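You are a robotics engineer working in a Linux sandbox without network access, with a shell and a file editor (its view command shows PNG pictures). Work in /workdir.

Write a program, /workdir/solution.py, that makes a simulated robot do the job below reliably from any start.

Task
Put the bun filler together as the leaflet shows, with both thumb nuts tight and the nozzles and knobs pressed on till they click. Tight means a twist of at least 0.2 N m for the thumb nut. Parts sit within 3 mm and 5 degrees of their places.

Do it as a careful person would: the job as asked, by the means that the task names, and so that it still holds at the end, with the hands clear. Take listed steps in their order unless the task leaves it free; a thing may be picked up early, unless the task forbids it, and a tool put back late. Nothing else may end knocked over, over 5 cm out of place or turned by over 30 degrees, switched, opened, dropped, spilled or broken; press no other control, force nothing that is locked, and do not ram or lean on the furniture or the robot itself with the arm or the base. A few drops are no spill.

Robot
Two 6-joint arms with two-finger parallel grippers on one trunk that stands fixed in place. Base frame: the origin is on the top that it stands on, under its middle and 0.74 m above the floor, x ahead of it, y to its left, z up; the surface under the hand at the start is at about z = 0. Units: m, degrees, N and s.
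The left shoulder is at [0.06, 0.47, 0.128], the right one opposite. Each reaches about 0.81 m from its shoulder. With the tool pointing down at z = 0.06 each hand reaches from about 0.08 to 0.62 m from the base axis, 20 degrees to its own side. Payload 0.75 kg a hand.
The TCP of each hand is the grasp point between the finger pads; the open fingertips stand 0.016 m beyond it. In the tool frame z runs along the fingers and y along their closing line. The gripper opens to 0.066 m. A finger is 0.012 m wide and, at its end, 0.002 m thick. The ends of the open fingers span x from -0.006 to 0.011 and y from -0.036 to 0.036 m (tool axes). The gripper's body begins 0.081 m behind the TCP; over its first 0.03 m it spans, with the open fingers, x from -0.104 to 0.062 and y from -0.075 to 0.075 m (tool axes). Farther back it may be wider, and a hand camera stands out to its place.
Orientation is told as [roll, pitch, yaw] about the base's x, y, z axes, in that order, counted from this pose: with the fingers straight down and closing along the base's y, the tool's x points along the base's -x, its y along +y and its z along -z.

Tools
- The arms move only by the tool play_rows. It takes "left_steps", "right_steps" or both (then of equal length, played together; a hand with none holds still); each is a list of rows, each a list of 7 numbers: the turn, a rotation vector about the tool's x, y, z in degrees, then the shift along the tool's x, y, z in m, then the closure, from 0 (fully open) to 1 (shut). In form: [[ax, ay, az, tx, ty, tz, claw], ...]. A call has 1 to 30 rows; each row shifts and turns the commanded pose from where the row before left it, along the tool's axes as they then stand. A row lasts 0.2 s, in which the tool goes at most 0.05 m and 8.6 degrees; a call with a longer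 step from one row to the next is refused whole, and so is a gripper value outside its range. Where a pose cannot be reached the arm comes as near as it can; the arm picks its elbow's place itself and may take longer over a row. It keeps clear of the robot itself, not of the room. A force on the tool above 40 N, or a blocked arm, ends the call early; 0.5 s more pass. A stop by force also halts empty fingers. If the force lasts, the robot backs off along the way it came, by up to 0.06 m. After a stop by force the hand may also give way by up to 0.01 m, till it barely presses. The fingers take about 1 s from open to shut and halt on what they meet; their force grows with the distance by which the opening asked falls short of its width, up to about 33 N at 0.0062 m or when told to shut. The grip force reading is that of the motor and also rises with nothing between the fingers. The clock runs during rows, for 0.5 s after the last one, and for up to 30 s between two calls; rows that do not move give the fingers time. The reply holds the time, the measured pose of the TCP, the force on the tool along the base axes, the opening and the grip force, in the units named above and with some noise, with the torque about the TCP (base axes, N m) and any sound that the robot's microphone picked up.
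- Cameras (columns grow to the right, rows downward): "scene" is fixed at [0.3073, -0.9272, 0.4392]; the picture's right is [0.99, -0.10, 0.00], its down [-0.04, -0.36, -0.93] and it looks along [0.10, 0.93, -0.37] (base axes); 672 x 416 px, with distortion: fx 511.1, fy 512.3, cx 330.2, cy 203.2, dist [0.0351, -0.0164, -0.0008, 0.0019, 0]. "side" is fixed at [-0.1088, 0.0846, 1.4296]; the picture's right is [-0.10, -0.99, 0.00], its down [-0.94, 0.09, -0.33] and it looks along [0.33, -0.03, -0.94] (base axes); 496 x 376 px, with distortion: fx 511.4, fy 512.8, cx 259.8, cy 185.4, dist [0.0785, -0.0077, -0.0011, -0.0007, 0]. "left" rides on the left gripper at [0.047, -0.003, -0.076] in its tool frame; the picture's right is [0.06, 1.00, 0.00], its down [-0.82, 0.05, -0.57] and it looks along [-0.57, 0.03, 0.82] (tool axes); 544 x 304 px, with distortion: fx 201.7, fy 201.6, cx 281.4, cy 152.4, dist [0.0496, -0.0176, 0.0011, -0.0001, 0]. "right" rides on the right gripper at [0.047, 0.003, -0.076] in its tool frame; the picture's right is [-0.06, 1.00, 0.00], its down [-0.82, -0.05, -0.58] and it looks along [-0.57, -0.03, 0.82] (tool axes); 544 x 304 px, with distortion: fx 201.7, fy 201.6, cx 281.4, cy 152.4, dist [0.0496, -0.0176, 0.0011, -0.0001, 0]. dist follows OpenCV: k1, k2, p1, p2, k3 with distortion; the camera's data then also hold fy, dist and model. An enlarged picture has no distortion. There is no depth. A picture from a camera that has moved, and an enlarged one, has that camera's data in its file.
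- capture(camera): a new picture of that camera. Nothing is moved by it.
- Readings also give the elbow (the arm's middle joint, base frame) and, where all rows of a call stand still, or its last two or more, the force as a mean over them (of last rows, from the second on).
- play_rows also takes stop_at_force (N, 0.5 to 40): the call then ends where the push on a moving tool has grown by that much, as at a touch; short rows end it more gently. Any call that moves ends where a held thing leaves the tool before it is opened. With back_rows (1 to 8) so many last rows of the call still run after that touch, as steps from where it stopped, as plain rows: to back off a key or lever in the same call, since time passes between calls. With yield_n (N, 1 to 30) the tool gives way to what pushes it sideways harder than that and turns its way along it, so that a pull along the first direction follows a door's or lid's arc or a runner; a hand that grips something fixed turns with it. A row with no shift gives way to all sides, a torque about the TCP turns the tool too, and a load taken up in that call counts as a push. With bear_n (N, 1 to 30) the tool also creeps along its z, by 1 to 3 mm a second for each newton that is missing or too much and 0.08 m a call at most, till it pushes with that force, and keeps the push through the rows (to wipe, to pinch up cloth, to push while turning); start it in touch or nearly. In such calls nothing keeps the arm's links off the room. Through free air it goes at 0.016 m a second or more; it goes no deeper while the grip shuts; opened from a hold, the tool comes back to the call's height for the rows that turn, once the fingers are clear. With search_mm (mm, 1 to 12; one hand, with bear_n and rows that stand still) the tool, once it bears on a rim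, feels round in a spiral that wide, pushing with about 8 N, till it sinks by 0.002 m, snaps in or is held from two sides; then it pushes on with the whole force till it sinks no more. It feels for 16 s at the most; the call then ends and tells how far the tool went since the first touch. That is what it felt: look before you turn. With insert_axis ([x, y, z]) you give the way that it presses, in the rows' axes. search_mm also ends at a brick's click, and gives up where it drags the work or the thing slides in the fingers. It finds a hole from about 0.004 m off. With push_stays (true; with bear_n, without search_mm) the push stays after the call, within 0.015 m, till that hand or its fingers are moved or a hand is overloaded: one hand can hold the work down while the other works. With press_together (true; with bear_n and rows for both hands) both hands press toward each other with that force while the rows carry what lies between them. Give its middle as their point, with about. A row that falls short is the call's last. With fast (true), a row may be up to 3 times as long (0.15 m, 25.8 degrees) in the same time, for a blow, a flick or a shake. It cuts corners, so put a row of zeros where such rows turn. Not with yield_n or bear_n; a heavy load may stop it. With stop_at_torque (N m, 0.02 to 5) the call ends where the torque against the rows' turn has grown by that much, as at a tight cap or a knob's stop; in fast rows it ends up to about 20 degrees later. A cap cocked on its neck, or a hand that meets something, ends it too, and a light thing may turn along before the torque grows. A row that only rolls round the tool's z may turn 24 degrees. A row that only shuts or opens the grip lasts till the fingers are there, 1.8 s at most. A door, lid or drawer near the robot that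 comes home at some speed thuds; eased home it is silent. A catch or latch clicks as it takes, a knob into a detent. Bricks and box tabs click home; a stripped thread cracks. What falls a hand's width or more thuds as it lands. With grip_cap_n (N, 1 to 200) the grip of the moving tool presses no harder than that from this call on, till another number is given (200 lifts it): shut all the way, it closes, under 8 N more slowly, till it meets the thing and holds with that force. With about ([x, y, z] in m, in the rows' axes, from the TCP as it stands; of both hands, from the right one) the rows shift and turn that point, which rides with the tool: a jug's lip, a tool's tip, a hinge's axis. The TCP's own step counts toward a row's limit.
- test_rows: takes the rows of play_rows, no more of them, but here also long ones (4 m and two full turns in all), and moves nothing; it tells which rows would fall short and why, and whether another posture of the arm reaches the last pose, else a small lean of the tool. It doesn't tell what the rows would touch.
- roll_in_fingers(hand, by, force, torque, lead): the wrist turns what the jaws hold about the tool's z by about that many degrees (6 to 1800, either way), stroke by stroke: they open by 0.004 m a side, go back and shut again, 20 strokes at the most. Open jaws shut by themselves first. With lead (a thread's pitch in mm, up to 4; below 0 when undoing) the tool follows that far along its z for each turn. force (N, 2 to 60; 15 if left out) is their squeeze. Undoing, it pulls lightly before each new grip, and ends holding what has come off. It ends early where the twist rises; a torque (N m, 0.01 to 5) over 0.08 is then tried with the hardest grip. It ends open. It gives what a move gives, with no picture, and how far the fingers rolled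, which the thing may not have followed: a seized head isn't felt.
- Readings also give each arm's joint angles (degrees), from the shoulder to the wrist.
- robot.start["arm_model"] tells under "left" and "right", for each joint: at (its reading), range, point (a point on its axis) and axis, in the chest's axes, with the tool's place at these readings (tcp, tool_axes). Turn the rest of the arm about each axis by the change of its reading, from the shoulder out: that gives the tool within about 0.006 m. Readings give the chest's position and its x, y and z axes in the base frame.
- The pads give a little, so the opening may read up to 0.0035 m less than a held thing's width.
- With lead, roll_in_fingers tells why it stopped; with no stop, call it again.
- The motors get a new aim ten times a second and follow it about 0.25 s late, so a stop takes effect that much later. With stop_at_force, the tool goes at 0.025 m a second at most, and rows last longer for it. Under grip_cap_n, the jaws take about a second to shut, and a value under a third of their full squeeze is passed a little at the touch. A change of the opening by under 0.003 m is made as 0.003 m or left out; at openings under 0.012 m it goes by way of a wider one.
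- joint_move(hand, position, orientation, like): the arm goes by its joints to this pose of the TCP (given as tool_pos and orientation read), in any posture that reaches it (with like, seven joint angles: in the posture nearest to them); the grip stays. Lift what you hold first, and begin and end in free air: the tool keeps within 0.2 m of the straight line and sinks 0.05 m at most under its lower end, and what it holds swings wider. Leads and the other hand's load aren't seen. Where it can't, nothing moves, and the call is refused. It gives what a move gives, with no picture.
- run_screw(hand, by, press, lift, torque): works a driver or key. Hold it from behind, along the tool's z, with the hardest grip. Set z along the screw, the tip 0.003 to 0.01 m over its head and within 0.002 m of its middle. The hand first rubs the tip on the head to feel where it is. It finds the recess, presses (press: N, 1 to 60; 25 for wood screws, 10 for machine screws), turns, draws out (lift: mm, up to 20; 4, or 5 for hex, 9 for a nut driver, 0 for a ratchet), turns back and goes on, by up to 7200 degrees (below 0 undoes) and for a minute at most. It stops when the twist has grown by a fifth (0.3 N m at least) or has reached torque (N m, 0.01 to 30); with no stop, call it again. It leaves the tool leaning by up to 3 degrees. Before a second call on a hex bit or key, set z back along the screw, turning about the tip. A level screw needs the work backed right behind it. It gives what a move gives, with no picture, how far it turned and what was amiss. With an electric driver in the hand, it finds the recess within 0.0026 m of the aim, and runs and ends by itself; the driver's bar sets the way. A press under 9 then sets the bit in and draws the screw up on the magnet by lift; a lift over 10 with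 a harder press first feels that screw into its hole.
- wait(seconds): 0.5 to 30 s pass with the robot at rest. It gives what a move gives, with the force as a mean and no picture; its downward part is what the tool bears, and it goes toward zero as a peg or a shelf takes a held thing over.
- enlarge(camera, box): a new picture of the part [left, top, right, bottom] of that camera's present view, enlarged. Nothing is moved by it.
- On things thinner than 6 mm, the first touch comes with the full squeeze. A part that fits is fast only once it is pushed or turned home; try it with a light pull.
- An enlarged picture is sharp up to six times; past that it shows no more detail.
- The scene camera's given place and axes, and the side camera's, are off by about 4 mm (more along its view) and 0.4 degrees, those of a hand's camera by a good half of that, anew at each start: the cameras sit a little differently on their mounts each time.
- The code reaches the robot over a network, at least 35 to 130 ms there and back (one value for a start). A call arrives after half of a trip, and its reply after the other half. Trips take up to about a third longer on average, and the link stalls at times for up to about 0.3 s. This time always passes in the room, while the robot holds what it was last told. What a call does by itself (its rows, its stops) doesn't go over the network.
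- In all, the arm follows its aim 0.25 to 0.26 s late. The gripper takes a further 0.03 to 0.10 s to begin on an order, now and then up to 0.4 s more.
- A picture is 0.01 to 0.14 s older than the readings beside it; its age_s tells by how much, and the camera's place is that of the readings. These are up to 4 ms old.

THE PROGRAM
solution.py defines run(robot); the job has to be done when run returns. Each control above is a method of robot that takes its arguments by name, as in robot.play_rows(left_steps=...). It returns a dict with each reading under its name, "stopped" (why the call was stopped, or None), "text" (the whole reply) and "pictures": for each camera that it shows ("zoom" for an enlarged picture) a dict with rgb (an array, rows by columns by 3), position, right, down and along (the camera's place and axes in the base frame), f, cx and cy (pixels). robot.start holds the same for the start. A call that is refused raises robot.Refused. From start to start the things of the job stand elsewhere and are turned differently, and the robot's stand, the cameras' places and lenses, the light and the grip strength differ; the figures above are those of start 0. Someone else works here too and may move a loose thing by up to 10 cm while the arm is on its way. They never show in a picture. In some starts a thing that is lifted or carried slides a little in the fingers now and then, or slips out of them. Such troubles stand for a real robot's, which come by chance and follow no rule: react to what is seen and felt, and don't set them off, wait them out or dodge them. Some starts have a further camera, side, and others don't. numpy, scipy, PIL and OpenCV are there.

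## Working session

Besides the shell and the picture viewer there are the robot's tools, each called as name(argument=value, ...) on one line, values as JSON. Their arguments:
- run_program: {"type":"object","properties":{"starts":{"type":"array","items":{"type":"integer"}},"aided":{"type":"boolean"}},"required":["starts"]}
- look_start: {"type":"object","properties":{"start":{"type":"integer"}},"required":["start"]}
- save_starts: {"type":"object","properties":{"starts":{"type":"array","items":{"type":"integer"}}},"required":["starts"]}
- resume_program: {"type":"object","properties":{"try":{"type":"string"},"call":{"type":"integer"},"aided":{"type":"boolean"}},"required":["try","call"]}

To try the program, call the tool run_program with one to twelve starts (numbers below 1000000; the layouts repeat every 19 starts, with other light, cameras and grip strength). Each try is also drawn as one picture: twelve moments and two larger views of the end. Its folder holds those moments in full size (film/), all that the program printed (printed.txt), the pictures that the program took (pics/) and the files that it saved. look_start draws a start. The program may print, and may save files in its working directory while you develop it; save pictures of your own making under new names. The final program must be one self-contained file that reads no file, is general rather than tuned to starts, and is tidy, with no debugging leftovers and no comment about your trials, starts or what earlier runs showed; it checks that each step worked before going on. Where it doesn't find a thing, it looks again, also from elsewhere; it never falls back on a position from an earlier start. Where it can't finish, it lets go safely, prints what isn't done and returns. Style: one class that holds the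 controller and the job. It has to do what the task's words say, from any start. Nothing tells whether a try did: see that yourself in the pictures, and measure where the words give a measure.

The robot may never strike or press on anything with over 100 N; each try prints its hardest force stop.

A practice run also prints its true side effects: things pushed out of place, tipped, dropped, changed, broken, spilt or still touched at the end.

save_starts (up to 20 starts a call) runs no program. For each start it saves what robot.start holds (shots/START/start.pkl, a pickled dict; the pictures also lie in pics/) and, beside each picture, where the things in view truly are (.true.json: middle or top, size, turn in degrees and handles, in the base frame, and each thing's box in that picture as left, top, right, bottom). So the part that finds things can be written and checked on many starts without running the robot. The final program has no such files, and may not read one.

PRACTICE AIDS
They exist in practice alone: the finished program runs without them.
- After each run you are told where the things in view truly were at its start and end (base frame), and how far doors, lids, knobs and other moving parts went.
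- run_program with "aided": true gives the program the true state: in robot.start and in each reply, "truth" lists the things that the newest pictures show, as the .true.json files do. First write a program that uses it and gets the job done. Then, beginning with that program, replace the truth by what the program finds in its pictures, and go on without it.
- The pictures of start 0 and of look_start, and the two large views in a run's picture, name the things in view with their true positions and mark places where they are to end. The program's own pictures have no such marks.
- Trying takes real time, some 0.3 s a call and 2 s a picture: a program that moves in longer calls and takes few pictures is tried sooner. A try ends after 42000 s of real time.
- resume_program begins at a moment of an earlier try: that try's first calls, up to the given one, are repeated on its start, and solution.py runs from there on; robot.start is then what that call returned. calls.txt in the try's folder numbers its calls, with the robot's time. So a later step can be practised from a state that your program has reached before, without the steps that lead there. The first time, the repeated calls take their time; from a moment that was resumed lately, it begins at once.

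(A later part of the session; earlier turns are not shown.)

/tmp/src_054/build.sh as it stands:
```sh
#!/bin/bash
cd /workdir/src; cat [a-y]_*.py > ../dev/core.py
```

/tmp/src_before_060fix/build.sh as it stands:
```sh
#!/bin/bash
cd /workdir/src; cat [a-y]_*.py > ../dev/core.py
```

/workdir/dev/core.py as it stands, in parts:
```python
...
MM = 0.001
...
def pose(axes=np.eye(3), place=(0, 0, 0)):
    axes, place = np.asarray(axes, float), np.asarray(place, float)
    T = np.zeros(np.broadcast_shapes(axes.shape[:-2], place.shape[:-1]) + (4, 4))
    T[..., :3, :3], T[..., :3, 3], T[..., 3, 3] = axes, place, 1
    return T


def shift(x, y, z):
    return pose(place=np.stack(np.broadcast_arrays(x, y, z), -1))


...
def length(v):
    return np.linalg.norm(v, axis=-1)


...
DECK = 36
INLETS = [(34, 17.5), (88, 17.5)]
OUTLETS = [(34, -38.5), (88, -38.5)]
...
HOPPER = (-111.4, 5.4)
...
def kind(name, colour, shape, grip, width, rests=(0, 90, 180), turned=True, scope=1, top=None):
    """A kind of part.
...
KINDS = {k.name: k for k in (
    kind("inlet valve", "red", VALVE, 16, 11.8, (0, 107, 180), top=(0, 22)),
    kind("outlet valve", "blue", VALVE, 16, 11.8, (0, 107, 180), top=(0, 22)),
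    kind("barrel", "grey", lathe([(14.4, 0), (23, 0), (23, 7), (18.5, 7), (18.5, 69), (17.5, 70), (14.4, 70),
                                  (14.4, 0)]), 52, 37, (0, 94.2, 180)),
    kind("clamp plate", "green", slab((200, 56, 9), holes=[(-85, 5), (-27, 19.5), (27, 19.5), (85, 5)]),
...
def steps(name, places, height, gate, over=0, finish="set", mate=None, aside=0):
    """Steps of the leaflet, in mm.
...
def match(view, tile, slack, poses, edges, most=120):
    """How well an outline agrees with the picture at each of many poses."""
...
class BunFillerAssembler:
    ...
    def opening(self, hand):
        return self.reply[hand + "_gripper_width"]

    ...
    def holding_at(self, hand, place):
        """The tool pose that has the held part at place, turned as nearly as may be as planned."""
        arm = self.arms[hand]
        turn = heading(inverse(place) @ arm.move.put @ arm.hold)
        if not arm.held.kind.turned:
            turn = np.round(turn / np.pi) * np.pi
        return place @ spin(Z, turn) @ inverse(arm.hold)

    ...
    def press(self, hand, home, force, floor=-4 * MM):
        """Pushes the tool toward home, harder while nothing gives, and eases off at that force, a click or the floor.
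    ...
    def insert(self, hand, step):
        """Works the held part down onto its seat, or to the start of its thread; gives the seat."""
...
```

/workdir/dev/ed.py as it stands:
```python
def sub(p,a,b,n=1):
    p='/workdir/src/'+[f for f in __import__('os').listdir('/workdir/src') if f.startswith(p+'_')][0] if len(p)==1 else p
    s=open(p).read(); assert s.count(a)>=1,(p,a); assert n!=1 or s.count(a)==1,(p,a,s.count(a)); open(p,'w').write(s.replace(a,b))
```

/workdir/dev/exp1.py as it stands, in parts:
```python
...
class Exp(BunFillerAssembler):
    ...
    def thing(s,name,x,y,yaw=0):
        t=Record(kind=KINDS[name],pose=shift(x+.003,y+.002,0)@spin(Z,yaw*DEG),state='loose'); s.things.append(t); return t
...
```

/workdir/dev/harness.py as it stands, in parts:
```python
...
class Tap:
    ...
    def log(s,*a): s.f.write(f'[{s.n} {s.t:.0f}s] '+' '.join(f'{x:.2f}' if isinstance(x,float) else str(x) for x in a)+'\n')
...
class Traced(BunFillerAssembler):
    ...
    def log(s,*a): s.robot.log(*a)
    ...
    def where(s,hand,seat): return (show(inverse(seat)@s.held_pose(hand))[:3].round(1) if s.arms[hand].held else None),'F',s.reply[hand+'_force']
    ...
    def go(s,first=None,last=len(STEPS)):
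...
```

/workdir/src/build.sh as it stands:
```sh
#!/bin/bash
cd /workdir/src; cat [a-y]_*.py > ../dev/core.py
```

```bash
cd /workdir && cat > /tmp/e.py <<'E'
from ed import sub
sub('b','''def steps(name, places, height, gate, over=0, finish="set", mate=None, aside=0):
    """Steps of the leaflet, in mm.

    The part's foot ends at height over the table, has a narrow fit to find at gate and has to be brought in above
    over.  The mate is the part that it meets at the gate; one that would hide its mates is lined up from aside.
    """
    return [Record(kind=KINDS[name], seat=shift(x * MM, y * MM, height * MM), finish=finish, mate=mate,
                   gate=(gate - height) * MM, over=(max(over, gate) - height) * MM, aside=aside * MM)
            for x, y in places]
''','''def steps(name, places, height, gate, over=0, finish="set", force=6, proud=2.2, mate=None, aside=0):
    """Steps of the leaflet, in mm.

    The part's foot ends at height over the table, has a narrow fit to find at gate and has to be brought in above
    over.  It is pushed home with that force (N) and may then be seen to stand so much proud of its seat.  The mate
    is the part that it meets at the gate; one that would hide its mates is lined up from aside.
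    """
    return [Record(kind=KINDS[name], seat=shift(x * MM, y * MM, height * MM), finish=finish, force=force,
                   proud=proud * MM, gate=(gate - height) * MM, over=(max(over, gate) - height) * MM, mate=mate,
                   aside=aside * MM) for x, y in places]
''')
sub('b','''STEPS = (steps("inlet valve", INLETS, DECK, 44) + steps("outlet valve", OUTLETS, DECK, 44)
''','''STEPS = (steps("inlet valve", INLETS, DECK, 44, force=24, proud=1.5)
         + steps("outlet valve", OUTLETS, DECK, 44, force=24, proud=1.5)
''')
sub('b','steps("piston", INLETS, 64, 106, mate','steps("piston", INLETS, 64, 106, force=15, mate')
sub('b','steps("rod guide", INLETS, 100, 127.5, 152, mate','steps("rod guide", INLETS, 100, 127.5, 152, force=15, mate')
sub('b','152, finish="click", mate','152, finish="click", force=27, mate')
sub('b','58, finish="click")','58, finish="click", force=27)')
sub('b','[HOPPER], 143.5, 151)','[HOPPER], 143.5, 151, force=15)')
sub('h','''                force = 27 if step.finish == "click" else 6 if kind.top is None else 15
                self.press(hand, self.holding_at(hand, aim), force)
''','''                self.press(hand, self.holding_at(hand, aim), step.force)
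''')
sub('h','miss[Z] < 2.2 * MM + slack','miss[Z] < step.proud + slack')
E
PYTHONPATH=dev:$PYTHONPATH python /tmp/e.py && bash src/build.sh && diff dev/final_068.py dev/core.py; awk 'length>120' dev/core.py | wc -l
cat > solution.py <<'E'
import sys; sys.path.insert(0,'/workdir/dev')
from harness import *
class T2(Traced):
    def truth(s,T):
        tr=s.robot.truth
        if not tr: return ''
        if isinstance(tr,dict): tr=tr['things']
        b=min(tr,key=lambda t:length(np.array(t['centre'])-T[:3,3]))
        return f"truth {b['name']} {b['centre']} {b['foot_top_z']} tilt {b.get('tilt')}"
    def lose(s,thing,where,reason):
        tr=s.robot.truth or []
        if isinstance(tr,dict): tr=tr['things']
        s.log('LOSE',thing.kind.name,reason,(where[:3,3]/MM).round(),'believed',(thing.pose[:3,3]/MM).round(),'opening',s.opening(s.hand)/MM if s.hand else '',[(t['name'],t['centre'],t['tilt']) for t in tr if thing.kind.name in t['name']])
        super().lose(thing,where,reason)
def run(robot):
    job=T2(Tap(robot)); job.go()
    seen=set()
    for camera in ("scene","right","left"):
        tr=robot.capture(camera=camera).get("truth") or []
        for t in tr["things"] if isinstance(tr,dict) else tr:
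            line=f'{t["name"]} {t["centre"]} tilt {t.get("tilt")} {t.get("foot_top_z")}'
            if line not in seen: seen.add(line); job.log('END',line)
E
cp solution.py dev/aided_traced.py
```

```text
453c453
< def steps(name, places, height, gate, over=0, finish="set", mate=None, aside=0):
---
> def steps(name, places, height, gate, over=0, finish="set", force=6, proud=2.2, mate=None, aside=0):
457c457,458
<     over.  The mate is the part that it meets at the gate; one that would hide its mates is lined up from aside.
---
>     over.  It is pushed home with that force (N) and may then be seen to stand so much proud of its seat.  The mate
>     is the part that it meets at the gate; one that would hide its mates is lined up from aside.
459,461c460,462
<     return [Record(kind=KINDS[name], seat=shift(x * MM, y * MM, height * MM), finish=finish, mate=mate,
<                    gate=(gate - height) * MM, over=(max(over, gate) - height) * MM, aside=aside * MM)
<             for x, y in places]
---
>     return [Record(kind=KINDS[name], seat=shift(x * MM, y * MM, height * MM), finish=finish, force=force,
>                    proud=proud * MM, gate=(gate - height) * MM, over=(max(over, gate) - height) * MM, mate=mate,
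>                    aside=aside * MM) for x, y in places]
465c466,467
< STEPS = (steps("inlet valve", INLETS, DECK, 44) + steps("outlet valve", OUTLETS, DECK, 44)
---
> STEPS = (steps("inlet valve", INLETS, DECK, 44, force=24, proud=1.5)
>          + steps("outlet valve", OUTLETS, DECK, 44, force=24, proud=1.5)
469,470c471,472
<          + steps("piston", INLETS, 64, 106, mate="barrel")
<          + steps("rod guide", INLETS, 100, 127.5, 152, mate="piston")
---
>          + steps("piston", INLETS, 64, 106, force=15, mate="barrel")
>          + steps("rod guide", INLETS, 100, 127.5, 152, force=15, mate="piston")
472,474c474,476
<          + steps("knob", INLETS, 142.5, 152, finish="click", mate="piston")
<          + steps("nozzle", OUTLETS, DECK, 44, 58, finish="click")
<          + steps("lid", [HOPPER], 143.5, 151))
---
>          + steps("knob", INLETS, 142.5, 152, finish="click", force=27, mate="piston")
>          + steps("nozzle", OUTLETS, DECK, 44, 58, finish="click", force=27)
>          + steps("lid", [HOPPER], 143.5, 151, force=15))
1686,1687c1688
<                 force = 27 if step.finish == "click" else 6 if kind.top is None else 15
<                 self.press(hand, self.holding_at(hand, aim), force)
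---
>                 self.press(hand, self.holding_at(hand, aim), step.force)
1810c1811
<             home = upright and length(miss[:2]) < 2.5 * MM + slack and miss[Z] < 2.2 * MM + slack
---
>             home = upright and length(miss[:2]) < 2.5 * MM + slack and miss[Z] < step.proud + slack
0
```

run_program(starts=[963,954,956,960,1150,962], aided=true)

```text
start 963: the program ran to its end; ended at 1740 s after 1269 calls; force stops 0; side effects: none; picture: runs/074_start963/film.png
truly, at the start (base frame, m): filler base middle [0.397, -0.03, 0.076], turned -90.0 degrees; inlet valve middle [0.196, -0.104, 0.011], turned -8.0 degrees; outlet valve middle [0.51, 0.083, 0.011], turned -29.0 degrees; pump barrel middle [0.284, 0.148, 0.035], turned 13.0 degrees; piston middle [0.259, -0.422, 0.044], turned -91.0 degrees; rod guide middle [0.375, -0.239, 0.008], turned -113.0 degrees; inlet valve middle [0.505, -0.023, 0.011], turned 68.0 degrees; outlet valve middle [0.286, 0.055, 0.011], turned -4.0 degrees; pump barrel middle [0.339, 0.405, 0.035], turned 24.0 degrees; piston middle [0.445, -0.33, 0.044], turned 29.0 degrees; rod guide middle [0.196, -0.233, 0.008], turned -50.0 degrees; clamp plate middle [0.193, 0.262, 0.005], turned -154.0 degrees; push bar middle [0.432, 0.389, 0.007], turned 83.0 degrees; hopper lid middle [0.566, 0.262, 0.018], turned 34.0 degrees; thumb nut middle [0.22, -0.166, 0.011], turned -115.0 degrees; nozzle middle [0.276, -0.085, 0.018], turned 152.0 degrees
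truly, at the end (base frame, m): filler base middle [0.397, -0.03, 0.076], turned -90.0 degrees; inlet valve middle [0.415, -0.063, 0.047], turned -38.0 degrees; pump barrel middle [0.415, -0.117, 0.071], turned -1.0 degrees; piston middle [0.415, -0.117, 0.108], turned -59.0 degrees; rod guide middle [0.415, -0.063, 0.108], turned -100.0 degrees; inlet valve middle [0.415, -0.118, 0.047], turned 66.0 degrees; outlet valve middle [0.358, -0.064, 0.047], turned -4.0 degrees; pump barrel middle [0.414, -0.063, 0.071], turned -67.0 degrees; piston middle [0.414, -0.063, 0.108], turned 55.0 degrees; rod guide middle [0.416, -0.117, 0.108], turned -62.0 degrees; clamp plate middle [0.415, -0.091, 0.048], turned 91.0 degrees; push bar middle [0.415, -0.09, 0.135], turned 91.0 degrees; hopper lid middle [0.402, 0.081, 0.161], turned 18.0 degrees; thumb nut middle [0.415, -0.005, 0.063], turned -94.0 degrees; nozzle middle [0.358, -0.063, 0.071], turned -146.0 degrees; thumb nut middle [0.415, -0.175, 0.063], turned 49.0 degrees
Setback: the thumb nut is not where it was

start 954: the program ran to its end; ended at 1710 s after 1270 calls; force stops 0; side effects: none; picture: runs/074_start954/film.png
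truly, at the start (base frame, m): filler base middle [0.398, 0.17, 0.076], turned -90.0 degrees; inlet valve middle [0.138, 0.036, 0.011], turned -80.0 degrees; outlet valve middle [0.252, -0.135, 0.011], turned -113.0 degrees; pump barrel middle [0.27, 0.474, 0.035], turned 40.0 degrees; piston middle [0.472, -0.088, 0.044], turned 6.0 degrees; rod guide middle [0.539, -0.238, 0.008], turned -56.0 degrees; inlet valve middle [0.339, -0.119, 0.011], turned -47.0 degrees; outlet valve middle [0.429, -0.118, 0.011], turned 177.0 degrees; pump barrel middle [0.288, 0.351, 0.035], turned 100.0 degrees; piston middle [0.261, 0.12, 0.044], turned 55.0 degrees; rod guide middle [0.268, 0.235, 0.008], turned -153.0 degrees; clamp plate middle [0.135, 0.221, 0.005], turned 50.0 degrees; push bar middle [0.503, 0.449, 0.007], turned 110.0 degrees; hopper lid middle [0.636, 0.505, 0.018], turned -36.0 degrees; thumb nut middle [0.344, -0.21, 0.011], turned -94.0 degrees; nozzle middle [0.19, -0.046, 0.018], turned 134.0 degrees
truly, at the end (base frame, m): filler base middle [0.396, 0.17, 0.076], turned -90.0 degrees; inlet valve middle [0.414, 0.137, 0.047], turned -110.0 degrees; outlet valve middle [0.358, 0.137, 0.047], turned -68.0 degrees; pump barrel middle [0.414, 0.137, 0.071], turned -3.0 degrees; piston middle [0.413, 0.083, 0.108], turned 51.0 degrees; rod guide middle [0.413, 0.083, 0.108], turned -12.0 degrees; outlet valve middle [0.358, 0.083, 0.047], turned -138.0 degrees; pump barrel middle [0.413, 0.083, 0.071], turned -2.0 degrees; piston middle [0.414, 0.137, 0.108], turned 74.0 degrees; rod guide middle [0.414, 0.138, 0.108], turned -153.0 degrees; clamp plate middle [0.413, 0.111, 0.048], turned 90.0 degrees; push bar middle [0.414, 0.11, 0.135], turned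 89.0 degrees; hopper lid middle [0.401, 0.28, 0.161], turned -66.0 degrees; thumb nut middle [0.414, 0.025, 0.063], turned -86.0 degrees; nozzle middle [0.358, 0.083, 0.07], turned 12.0 degrees; thumb nut middle [0.414, 0.195, 0.063], turned 20.0 degrees
Setback: the left hand cannot turn freely

start 956: the program ran to its end; ended at 1843 s after 1352 calls; force stops 0; side effects: none; picture: runs/074_start956/film.png
truly, at the start (base frame, m): filler base middle [0.408, 0.063, 0.076], turned -88.0 degrees; inlet valve middle [0.308, 0.159, 0.011], turned -166.0 degrees; outlet valve middle [0.25, 0.097, 0.011], turned -103.0 degrees; pump barrel middle [0.691, 0.32, 0.035], turned 154.0 degrees; piston middle [0.457, -0.249, 0.044], turned 101.0 degrees; rod guide middle [0.3, -0.029, 0.008], turned -100.0 degrees; inlet valve middle [0.234, 0.179, 0.011], turned -164.0 degrees; outlet valve middle [0.504, 0.077, 0.011], turned 103.0 degrees; pump barrel middle [0.421, 0.28, 0.035], turned -68.0 degrees; piston middle [0.105, -0.104, 0.044], turned -47.0 degrees; rod guide middle [0.4, -0.232, 0.008], turned 102.0 degrees; clamp plate middle [0.27, 0.414, 0.005], turned 67.0 degrees; push bar middle [0.528, 0.296, 0.007], turned -172.0 degrees; hopper lid middle [0.477, 0.406, 0.018], turned -153.0 degrees; thumb nut middle [0.254, -0.143, 0.011], turned -67.0 degrees; nozzle middle [0.584, -0.258, 0.018], turned 155.0 degrees
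truly, at the end (base frame, m): filler base middle [0.408, 0.064, 0.076], turned -88.0 degrees; outlet valve middle [0.371, 0.029, 0.047], turned -100.0 degrees; pump barrel middle [0.428, -0.023, 0.071], turned 101.0 degrees; piston middle [0.426, 0.032, 0.108], turned 176.0 degrees; rod guide middle [0.426, 0.032, 0.108], turned -84.0 degrees; inlet valve middle [0.426, 0.032, 0.047], turned -147.0 degrees; outlet valve middle [0.372, -0.024, 0.047], turned 120.0 degrees; pump barrel middle [0.426, 0.032, 0.071], turned -55.0 degrees; piston middle [0.428, -0.023, 0.108], turned -91.0 degrees; rod guide middle [0.428, -0.023, 0.108], turned 119.0 degrees; clamp plate middle [0.428, 0.005, 0.048], turned -88.0 degrees; push bar middle [0.426, 0.005, 0.135], turned 92.0 degrees; hopper lid middle [0.409, 0.176, 0.161], turned 179.0 degrees; thumb nut middle [0.431, -0.081, 0.063], turned -77.0 degrees; nozzle middle [0.37, -0.025, 0.071], turned 16.0 degrees; thumb nut middle [0.424, 0.089, 0.063], turned -111.0 degrees
Setback: the push bar is not between the fingers

start 960: the program ran to its end; ended at 1653 s after 1255 calls; force stops 0; side effects: none; picture: runs/074_start960/film.png
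truly, at the start (base frame, m): filler base middle [0.411, 0.035, 0.076], turned -91.0 degrees; inlet valve middle [0.398, 0.427, 0.011], turned -73.0 degrees; outlet valve middle [0.241, -0.051, 0.011], turned -150.0 degrees; pump barrel middle [0.354, 0.274, 0.035], turned -34.0 degrees; piston middle [0.254, -0.163, 0.044], turned -89.0 degrees; rod guide middle [0.364, -0.236, 0.008], turned -61.0 degrees; inlet valve middle [0.276, -0.219, 0.011], turned 147.0 degrees; outlet valve middle [0.221, 0.214, 0.011], turned 153.0 degrees; pump barrel middle [0.501, 0.299, 0.035], turned -175.0 degrees; piston middle [0.207, -0.242, 0.044], turned 44.0 degrees; rod guide middle [0.29, 0.043, 0.008], turned -83.0 degrees; clamp plate middle [0.245, 0.368, 0.005], turned 71.0 degrees; push bar middle [0.442, 0.318, 0.007], turned -91.0 degrees; hopper lid middle [0.633, 0.384, 0.018], turned 144.0 degrees; thumb nut middle [0.282, 0.188, 0.011], turned 45.0 degrees; nozzle middle [0.591, -0.212, 0.018], turned 21.0 degrees
truly, at the end (base frame, m): filler base middle [0.411, 0.035, 0.076], turned -91.0 degrees; inlet valve middle [0.427, 0.002, 0.047], turned -120.0 degrees; pump barrel middle [0.427, 0.002, 0.071], turned -50.0 degrees; piston middle [0.427, 0.002, 0.108], turned -105.0 degrees; rod guide middle [0.425, -0.053, 0.108], turned -47.0 degrees; inlet valve middle [0.426, -0.053, 0.047], turned 146.0 degrees; outlet valve middle [0.372, 0.003, 0.047], turned 152.0 degrees; pump barrel middle [0.426, -0.053, 0.071], turned 102.0 degrees; piston middle [0.426, -0.053, 0.108], turned 29.0 degrees; rod guide middle [0.426, 0.001, 0.108], turned -69.0 degrees; clamp plate middle [0.428, -0.025, 0.048], turned -91.0 degrees; push bar middle [0.426, -0.026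, 0.135], turned -91.0 degrees; hopper lid middle [0.418, 0.147, 0.161], turned 117.0 degrees; thumb nut middle [0.425, -0.11, 0.063], turned 6.0 degrees; nozzle middle [0.369, -0.051, 0.07], turned 50.0 degrees; thumb nut middle [0.429, 0.06, 0.063], turned -19.0 degrees

start 1150: the program ran to its end; ended at 1707 s after 1289 calls; force stops 0; side effects: none; picture: runs/074_start1150/film.png
truly, at the start (base frame, m): filler base middle [0.411, 0.035, 0.076], turned -91.0 degrees; inlet valve middle [0.398, 0.427, 0.011], turned -73.0 degrees; outlet valve middle [0.241, -0.051, 0.011], turned -150.0 degrees; pump barrel middle [0.354, 0.274, 0.035], turned -34.0 degrees; piston middle [0.254, -0.163, 0.044], turned -89.0 degrees; rod guide middle [0.364, -0.236, 0.008], turned -61.0 degrees; inlet valve middle [0.276, -0.219, 0.011], turned 147.0 degrees; outlet valve middle [0.221, 0.214, 0.011], turned 153.0 degrees; pump barrel middle [0.501, 0.299, 0.035], turned -175.0 degrees; piston middle [0.207, -0.242, 0.044], turned 44.0 degrees; rod guide middle [0.29, 0.043, 0.008], turned -83.0 degrees; clamp plate middle [0.245, 0.368, 0.005], turned 71.0 degrees; push bar middle [0.442, 0.318, 0.007], turned -91.0 degrees; hopper lid middle [0.633, 0.384, 0.018], turned 144.0 degrees; thumb nut middle [0.282, 0.188, 0.011], turned 45.0 degrees; nozzle middle [0.591, -0.212, 0.018], turned 21.0 degrees
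truly, at the end (base frame, m): filler base middle [0.411, 0.035, 0.076], turned -91.0 degrees; outlet valve middle [0.371, -0.051, 0.047], turned -121.0 degrees; pump barrel middle [0.426, -0.052, 0.071], turned -136.0 degrees; piston middle [0.425, -0.052, 0.108], turned -105.0 degrees; rod guide middle [0.425, -0.053, 0.108], turned -52.0 degrees; inlet valve middle [0.426, -0.053, 0.047], turned 146.0 degrees; outlet valve middle [0.371, 0.003, 0.047], turned 153.0 degrees; pump barrel middle [0.427, 0.001, 0.071], turned 149.0 degrees; piston middle [0.426, 0.001, 0.108], turned 45.0 degrees; rod guide middle [0.426, 0.001, 0.108], turned -69.0 degrees; clamp plate middle [0.426, -0.026, 0.048], turned -91.0 degrees; push bar middle [0.426, -0.026, 0.135], turned -91.0 degrees; hopper lid middle [0.418, 0.146, 0.161], turned 113.0 degrees; thumb nut middle [0.425, -0.11, 0.063], turned 3.0 degrees; nozzle middle [0.37, -0.051, 0.07], turned 51.0 degrees; thumb nut middle [0.429, 0.06, 0.063], turned -38.0 degrees
Setback: the barrel is not between the fingers

start 962: the program ran to its end; ended at 1738 s after 1379 calls; force stops 0; side effects: none; picture: runs/074_start962/film.png
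truly, at the start (base frame, m): filler base middle [0.437, 0.015, 0.076], turned -90.0 degrees; inlet valve middle [0.277, 0.172, 0.011], turned -1.0 degrees; outlet valve middle [0.257, -0.146, 0.011], turned 178.0 degrees; pump barrel middle [0.407, 0.257, 0.035], turned 13.0 degrees; piston middle [0.574, -0.354, 0.044], turned 24.0 degrees; rod guide middle [0.079, -0.09, 0.008], turned -19.0 degrees; inlet valve middle [0.199, 0.201, 0.011], turned 51.0 degrees; outlet valve middle [0.26, 0.046, 0.011], turned -124.0 degrees; pump barrel middle [0.397, 0.4, 0.035], turned -60.0 degrees; piston middle [0.248, -0.374, 0.044], turned 115.0 degrees; rod guide middle [0.487, -0.249, 0.008], turned 170.0 degrees; clamp plate middle [0.172, 0.305, 0.005], turned 179.0 degrees; push bar middle [0.13, 0.004, 0.007], turned -16.0 degrees; hopper lid middle [0.513, 0.318, 0.018], turned 89.0 degrees; thumb nut middle [0.409, -0.455, 0.011], turned 42.0 degrees; nozzle middle [0.499, -0.342, 0.018], turned -91.0 degrees
truly, at the end (base frame, m): filler base middle [0.437, 0.015, 0.076], turned -90.0 degrees; inlet valve middle [0.454, -0.072, 0.047], turned -16.0 degrees; outlet valve middle [0.398, -0.018, 0.047], turned 179.0 degrees; pump barrel middle [0.455, -0.019, 0.071], turned -1.0 degrees; piston middle [0.455, -0.019, 0.108], turned 56.0 degrees; rod guide middle [0.455, -0.072, 0.108], turned -52.0 degrees; inlet valve middle [0.454, -0.017, 0.047], turned 56.0 degrees; outlet valve middle [0.398, -0.072, 0.047], turned -155.0 degrees; pump barrel middle [0.455, -0.072, 0.071], turned -123.0 degrees; piston middle [0.455, -0.072, 0.108], turned 101.0 degrees; rod guide middle [0.454, -0.019, 0.108], turned -129.0 degrees; clamp plate middle [0.454, -0.046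, 0.048], turned 90.0 degrees; push bar middle [0.454, -0.046, 0.135], turned -90.0 degrees; hopper lid middle [0.443, 0.127, 0.161], turned 58.0 degrees; thumb nut middle [0.455, 0.04, 0.063], turned 104.0 degrees; nozzle middle [0.398, -0.017, 0.07], turned -180.0 degrees
Setback: the clamp plate is not between the fingers
```

```bash
cd /workdir; for d in runs/074_*; do echo "== $d"; grep -E "PLACED.*valve|PRINT|STOP|LOSE|DONE|FAILED" $d/log.txt | sed 's/clicked False truth//; s/valve//g' | cut -c1-260; grep END $d/log.txt | sed 's/.*END //' | python -c "
import sys,re
print('; '.join(f\"{m[1].split()[-1]} {m[2]} t{m[3]}\" for l in sys.stdin for m in [re.match(r'(.*?) \[.*?, .*?, (.*?)\] tilt (\S+)',l)]))"; done
```

```text
== runs/074_start1150
[150 262s] PLACED inlet  [-0.5  0.4  0.   1.4 -0.4  0. ]  inlet  [0.427, 0.002, 0.047] [0.036, 0.058] tilt 1
[182 304s] PLACED inlet  [ 0.   0.2 -0.9  0.   0.3  0. ]  inlet  [0.426, -0.053, 0.047] [0.036, 0.058] tilt 0
[216 350s] PLACED outlet  [-0.   0.1  0.1  0.5 -0.   0. ]  outlet  [0.371, 0.003, 0.047] [0.036, 0.058] tilt 0
[254 400s] PLACED outlet  [-0.   0.4  0.6  0.2  0.2 -0. ]  outlet  [0.371, -0.051, 0.047] [0.036, 0.058] tilt 1
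[265 415s] STOP stopped in row 1 (left hand): the held thing left the tool; the commanded pose is now the measured one
[265 415s] LOSE barrel is not between the fingers [359. 274.  91.] believed [361. 274.  -0.] opening 0.00 [('pump barrel', [0.359, 0.267, 0.035], 0), ('pump barrel', [0.501, 0.299, 0.035], 0)]
[265 415s] PRINT Setback: the barrel is not between the fingers
[1193 1563s] PLACED nozzle [-0.5  0.9  0.1  1.4  0.2 -0. ] clicked True truth outlet  [0.371, 0.003, 0.047] [0.036, 0.058] tilt 0
[1282 1701s] DONE 19
base 0.076 t0; valve 0.047 t1; valve 0.047 t1; barrel 0.071 t0; piston 0.108 t0; guide 0.108 t0; valve 0.047 t0; valve 0.047 t0; barrel 0.071 t0; piston 0.108 t0; guide 0.108 t0; plate 0.048 t0; bar 0.135 t0; lid 0.161 t0; nut 0.063 t0; nozzle 0.07 t1; nut 0.063 t0
== runs/074_start954
[178 342s] PLACED inlet  [0.  0.1 0.2 0.5 0.  0. ]  inlet  [0.415, 0.137, 0.047] [0.036, 0.058] tilt 0
[225 408s] PLACED inlet  [ 0.   0.2 -0.   0.5 -0.4  0. ]  inlet  [0.415, 0.083, 0.047] [0.036, 0.058] tilt 0
[275 477s] PLACED outlet  [-0.1  0.2  0.7  0.7 -0.   0. ]  outlet  [0.359, 0.137, 0.047] [0.036, 0.058] tilt 0
[323 542s] PLACED outlet  [-0.1  0.4 -0.6  0.3 -0.3 -0. ]  outlet  [0.359, 0.083, 0.047] [0.036, 0.058] tilt 0
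[757 1048s] STOP stopped in row 6 (left hand): the arm was blocked (hand on something outside); the commanded pose is now the m
[757 1048s] PRINT Setback: the left hand cannot turn freely
[1173 1577s] PLACED nozzle [ 0.3  1.1 -0.3  1.8  0.8 -0. ] clicked True truth outlet  [0.358, 0.137, 0.047] [0.036, 0.058] tilt 0
[1263 1704s] DONE 19
base 0.076 t0; valve 0.047 t0; valve 0.047 t0; barrel 0.071 t0; piston 0.108 t0; guide 0.108 t0; valve 0.047 t0; valve 0.047 t0; barrel 0.071 t0; piston 0.108 t0; guide 0.108 t0; plate 0.048 t0; bar 0.135 t0; lid 0.161 t0; nut 0.063 t0; nozzle 0.07 t0; nut 0.063 t0
== runs/074_start956
[146 269s] PLACED inlet  [-0.6  0.4 -0.1  0.9 -0.1  0. ]  inlet  [0.426, 0.032, 0.047] [0.036, 0.058] tilt 0
[180 312s] PLACED inlet  [ 0.1  0.1  0.   0.7 -0.1  0. ]  inlet  [0.428, -0.022, 0.047] [0.036, 0.058] tilt 1
[214 358s] PLACED outlet  [ 0.1  0.1  0.9  0.4 -0.3  0. ]  outlet  [0.371, 0.029, 0.047] [0.036, 0.058] tilt 0
[245 404s] PLACED outlet  [ 0.2 -0.7 -0.1  0.  -0.2 -0. ]  outlet  [0.372, -0.024, 0.047] [0.036, 0.058] tilt 0
[1070 1439s] STOP stopped in row 6 (left hand): the held thing left the tool; the commanded pose is now the measured one
[1070 1439s] LOSE push bar is not between the fingers [527. 295. 177.] believed [531. 297.  -0.] opening 0.00 [('push bar', [0.526, 0.283, 0.007], 0)]
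[1070 1439s] PRINT Setback: the push bar is not between the fingers
[1248 1700s] PLACED nozzle [ 0.4 -0.1  0.6  0.2  0.6 -0. ] clicked True truth outlet  [0.371, 0.029, 0.047] [0.036, 0.058] tilt 0
[1345 1835s] DONE 19
base 0.076 t0; valve 0.047 t1; valve 0.047 t0; barrel 0.071 t0; piston 0.108 t0; guide 0.108 t0; valve 0.047 t0; valve 0.047 t0; barrel 0.071 t0; piston 0.108 t0; guide 0.108 t0; plate 0.048 t0; bar 0.135 t0; lid 0.161 t0; nut 0.063 t0; nozzle 0.071 t4; nut 0.063 t0
== runs/074_start960
[156 273s] PLACED inlet  [-0.   0.2 -0.1  0.8 -0.2  0. ]  inlet  [0.427, 0.002, 0.047] [0.036, 0.058] tilt 0
[192 319s] PLACED inlet  [-0.1  0.  -0.7 -0.1  0.4 -0. ]  inlet  [0.426, -0.053, 0.047] [0.036, 0.058] tilt 1
[226 364s] PLACED outlet  [-0.2  0.2  0.4  0.   0.2  0. ]  outlet  [0.372, 0.003, 0.047] [0.036, 0.058] tilt 0
[261 412s] PLACED outlet  [-0.  -0.4  0.2  0.3  0.1 -0. ]  outlet  [0.37, -0.051, 0.047] [0.036, 0.058] tilt 0
[1159 1513s] PLACED nozzle [-0.1  0.4  0.3  0.6 -0.   0. ] clicked True truth outlet  [0.372, 0.003, 0.047] [0.036, 0.058] tilt 0
[1248 1647s] DONE 19
base 0.076 t0; valve 0.047 t0; barrel 0.071 t0; piston 0.108 t0; guide 0.108 t0; valve 0.047 t0; valve 0.047 t0; barrel 0.071 t0; piston 0.108 t0; guide 0.108 t0; plate 0.048 t0; bar 0.135 t0; lid 0.161 t0; nut 0.063 t0; nozzle 0.07 t1; nut 0.063 t0
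== runs/074_start962
[147 258s] PLACED inlet  [-0.6  0.4  0.1  1.  -0.6  0. ]  inlet  [0.454, -0.017, 0.047] [0.036, 0.058] tilt 1
[198 329s] PLACED inlet  [ 0.4  0.5 -0.4  0.   0.5  0. ]  inlet  [0.454, -0.072, 0.047] [0.036, 0.058] tilt 0
[228 364s] PLACED outlet  [ 0.1  0.6 -0.9  0.2  0.4 -0. ]  outlet  [0.398, -0.018, 0.047] [0.036, 0.058] tilt 0
[258 401s] PLACED outlet  [-0.4 -0.1 -0.1  0.3  0.2  0. ]  outlet  [0.398, -0.072, 0.047] [0.036, 0.058] tilt 0
[362 552s] STOP stopped in row 4 (right hand): the held thing left the tool; the commanded pose is now the measured one
[362 552s] LOSE clamp plate is not between the fingers [462. -50.  84.] believed [280.  50.  -0.] opening 37.20 [('clamp plate', [0.454, -0.046, 0.061], 9)]
[362 552s] PRINT Setback: the clamp plate is not between the fingers
[1343 1693s] PLACED nozzle [-0.2  1.  -0.8  1.8 -0.8 -0. ] clicked True truth outlet  [0.398, -0.072, 0.047] [0.036, 0.058] tilt 0
[1372 1732s] DONE 19
base 0.076 t0; valve 0.047 t0; valve 0.047 t0; barrel 0.071 t0; piston 0.108 t0; guide 0.108 t0; valve 0.047 t1; valve 0.047 t0; barrel 0.071 t0; piston 0.108 t0; guide 0.108 t0; plate 0.048 t0; bar 0.135 t0; lid 0.161 t0; nut 0.063 t0; nozzle 0.07 t1
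== runs/074_start963
[170 319s] PLACED inlet  [-0.6 -0.3  0.2  1.   0.5  0. ]  inlet  [0.415, -0.063, 0.047] [0.036, 0.058] tilt 1
[211 367s] PLACED inlet  [ 0.6  0.5 -0.3  0.4  0.6 -0. ]  inlet  [0.415, -0.118, 0.047] [0.036, 0.058] tilt 0
[247 413s] PLACED outlet  [ 0.1  0.4 -0.8  0.1  0.3 -0. ]  outlet  [0.358, -0.064, 0.047] [0.036, 0.058] tilt 0
[294 485s] PLACED outlet  [-0.   0.  -0.3  0.1  0.1  0. ]  outlet  [0.358, -0.118, 0.047] [0.036, 0.058] tilt 0
[686 960s] LOSE thumb nut is not where it was [ 98. -48.  -1.] believed [ 98. -48.  -1.] opening 40.70 [('thumb nut', [0.415, -0.005, 0.063], 0)]
[686 960s] PRINT Setback: the thumb nut is not where it was
[1235 1696s] PLACED nozzle [ 0.3  0.7 -0.4  1.1 -0.8 -0. ] clicked True truth outlet  [0.358, -0.118, 0.047] [0.036, 0.058] tilt 0
[1262 1733s] DONE 19
base 0.076 t0; valve 0.047 t1; barrel 0.071 t0; piston 0.108 t0; guide 0.108 t0; valve 0.047 t0; valve 0.047 t0; barrel 0.071 t0; piston 0.108 t0; guide 0.108 t0; plate 0.048 t0; bar 0.135 t0; lid 0.161 t0; nut 0.063 t0; nozzle 0.071 t2; nut 0.063 t0
```

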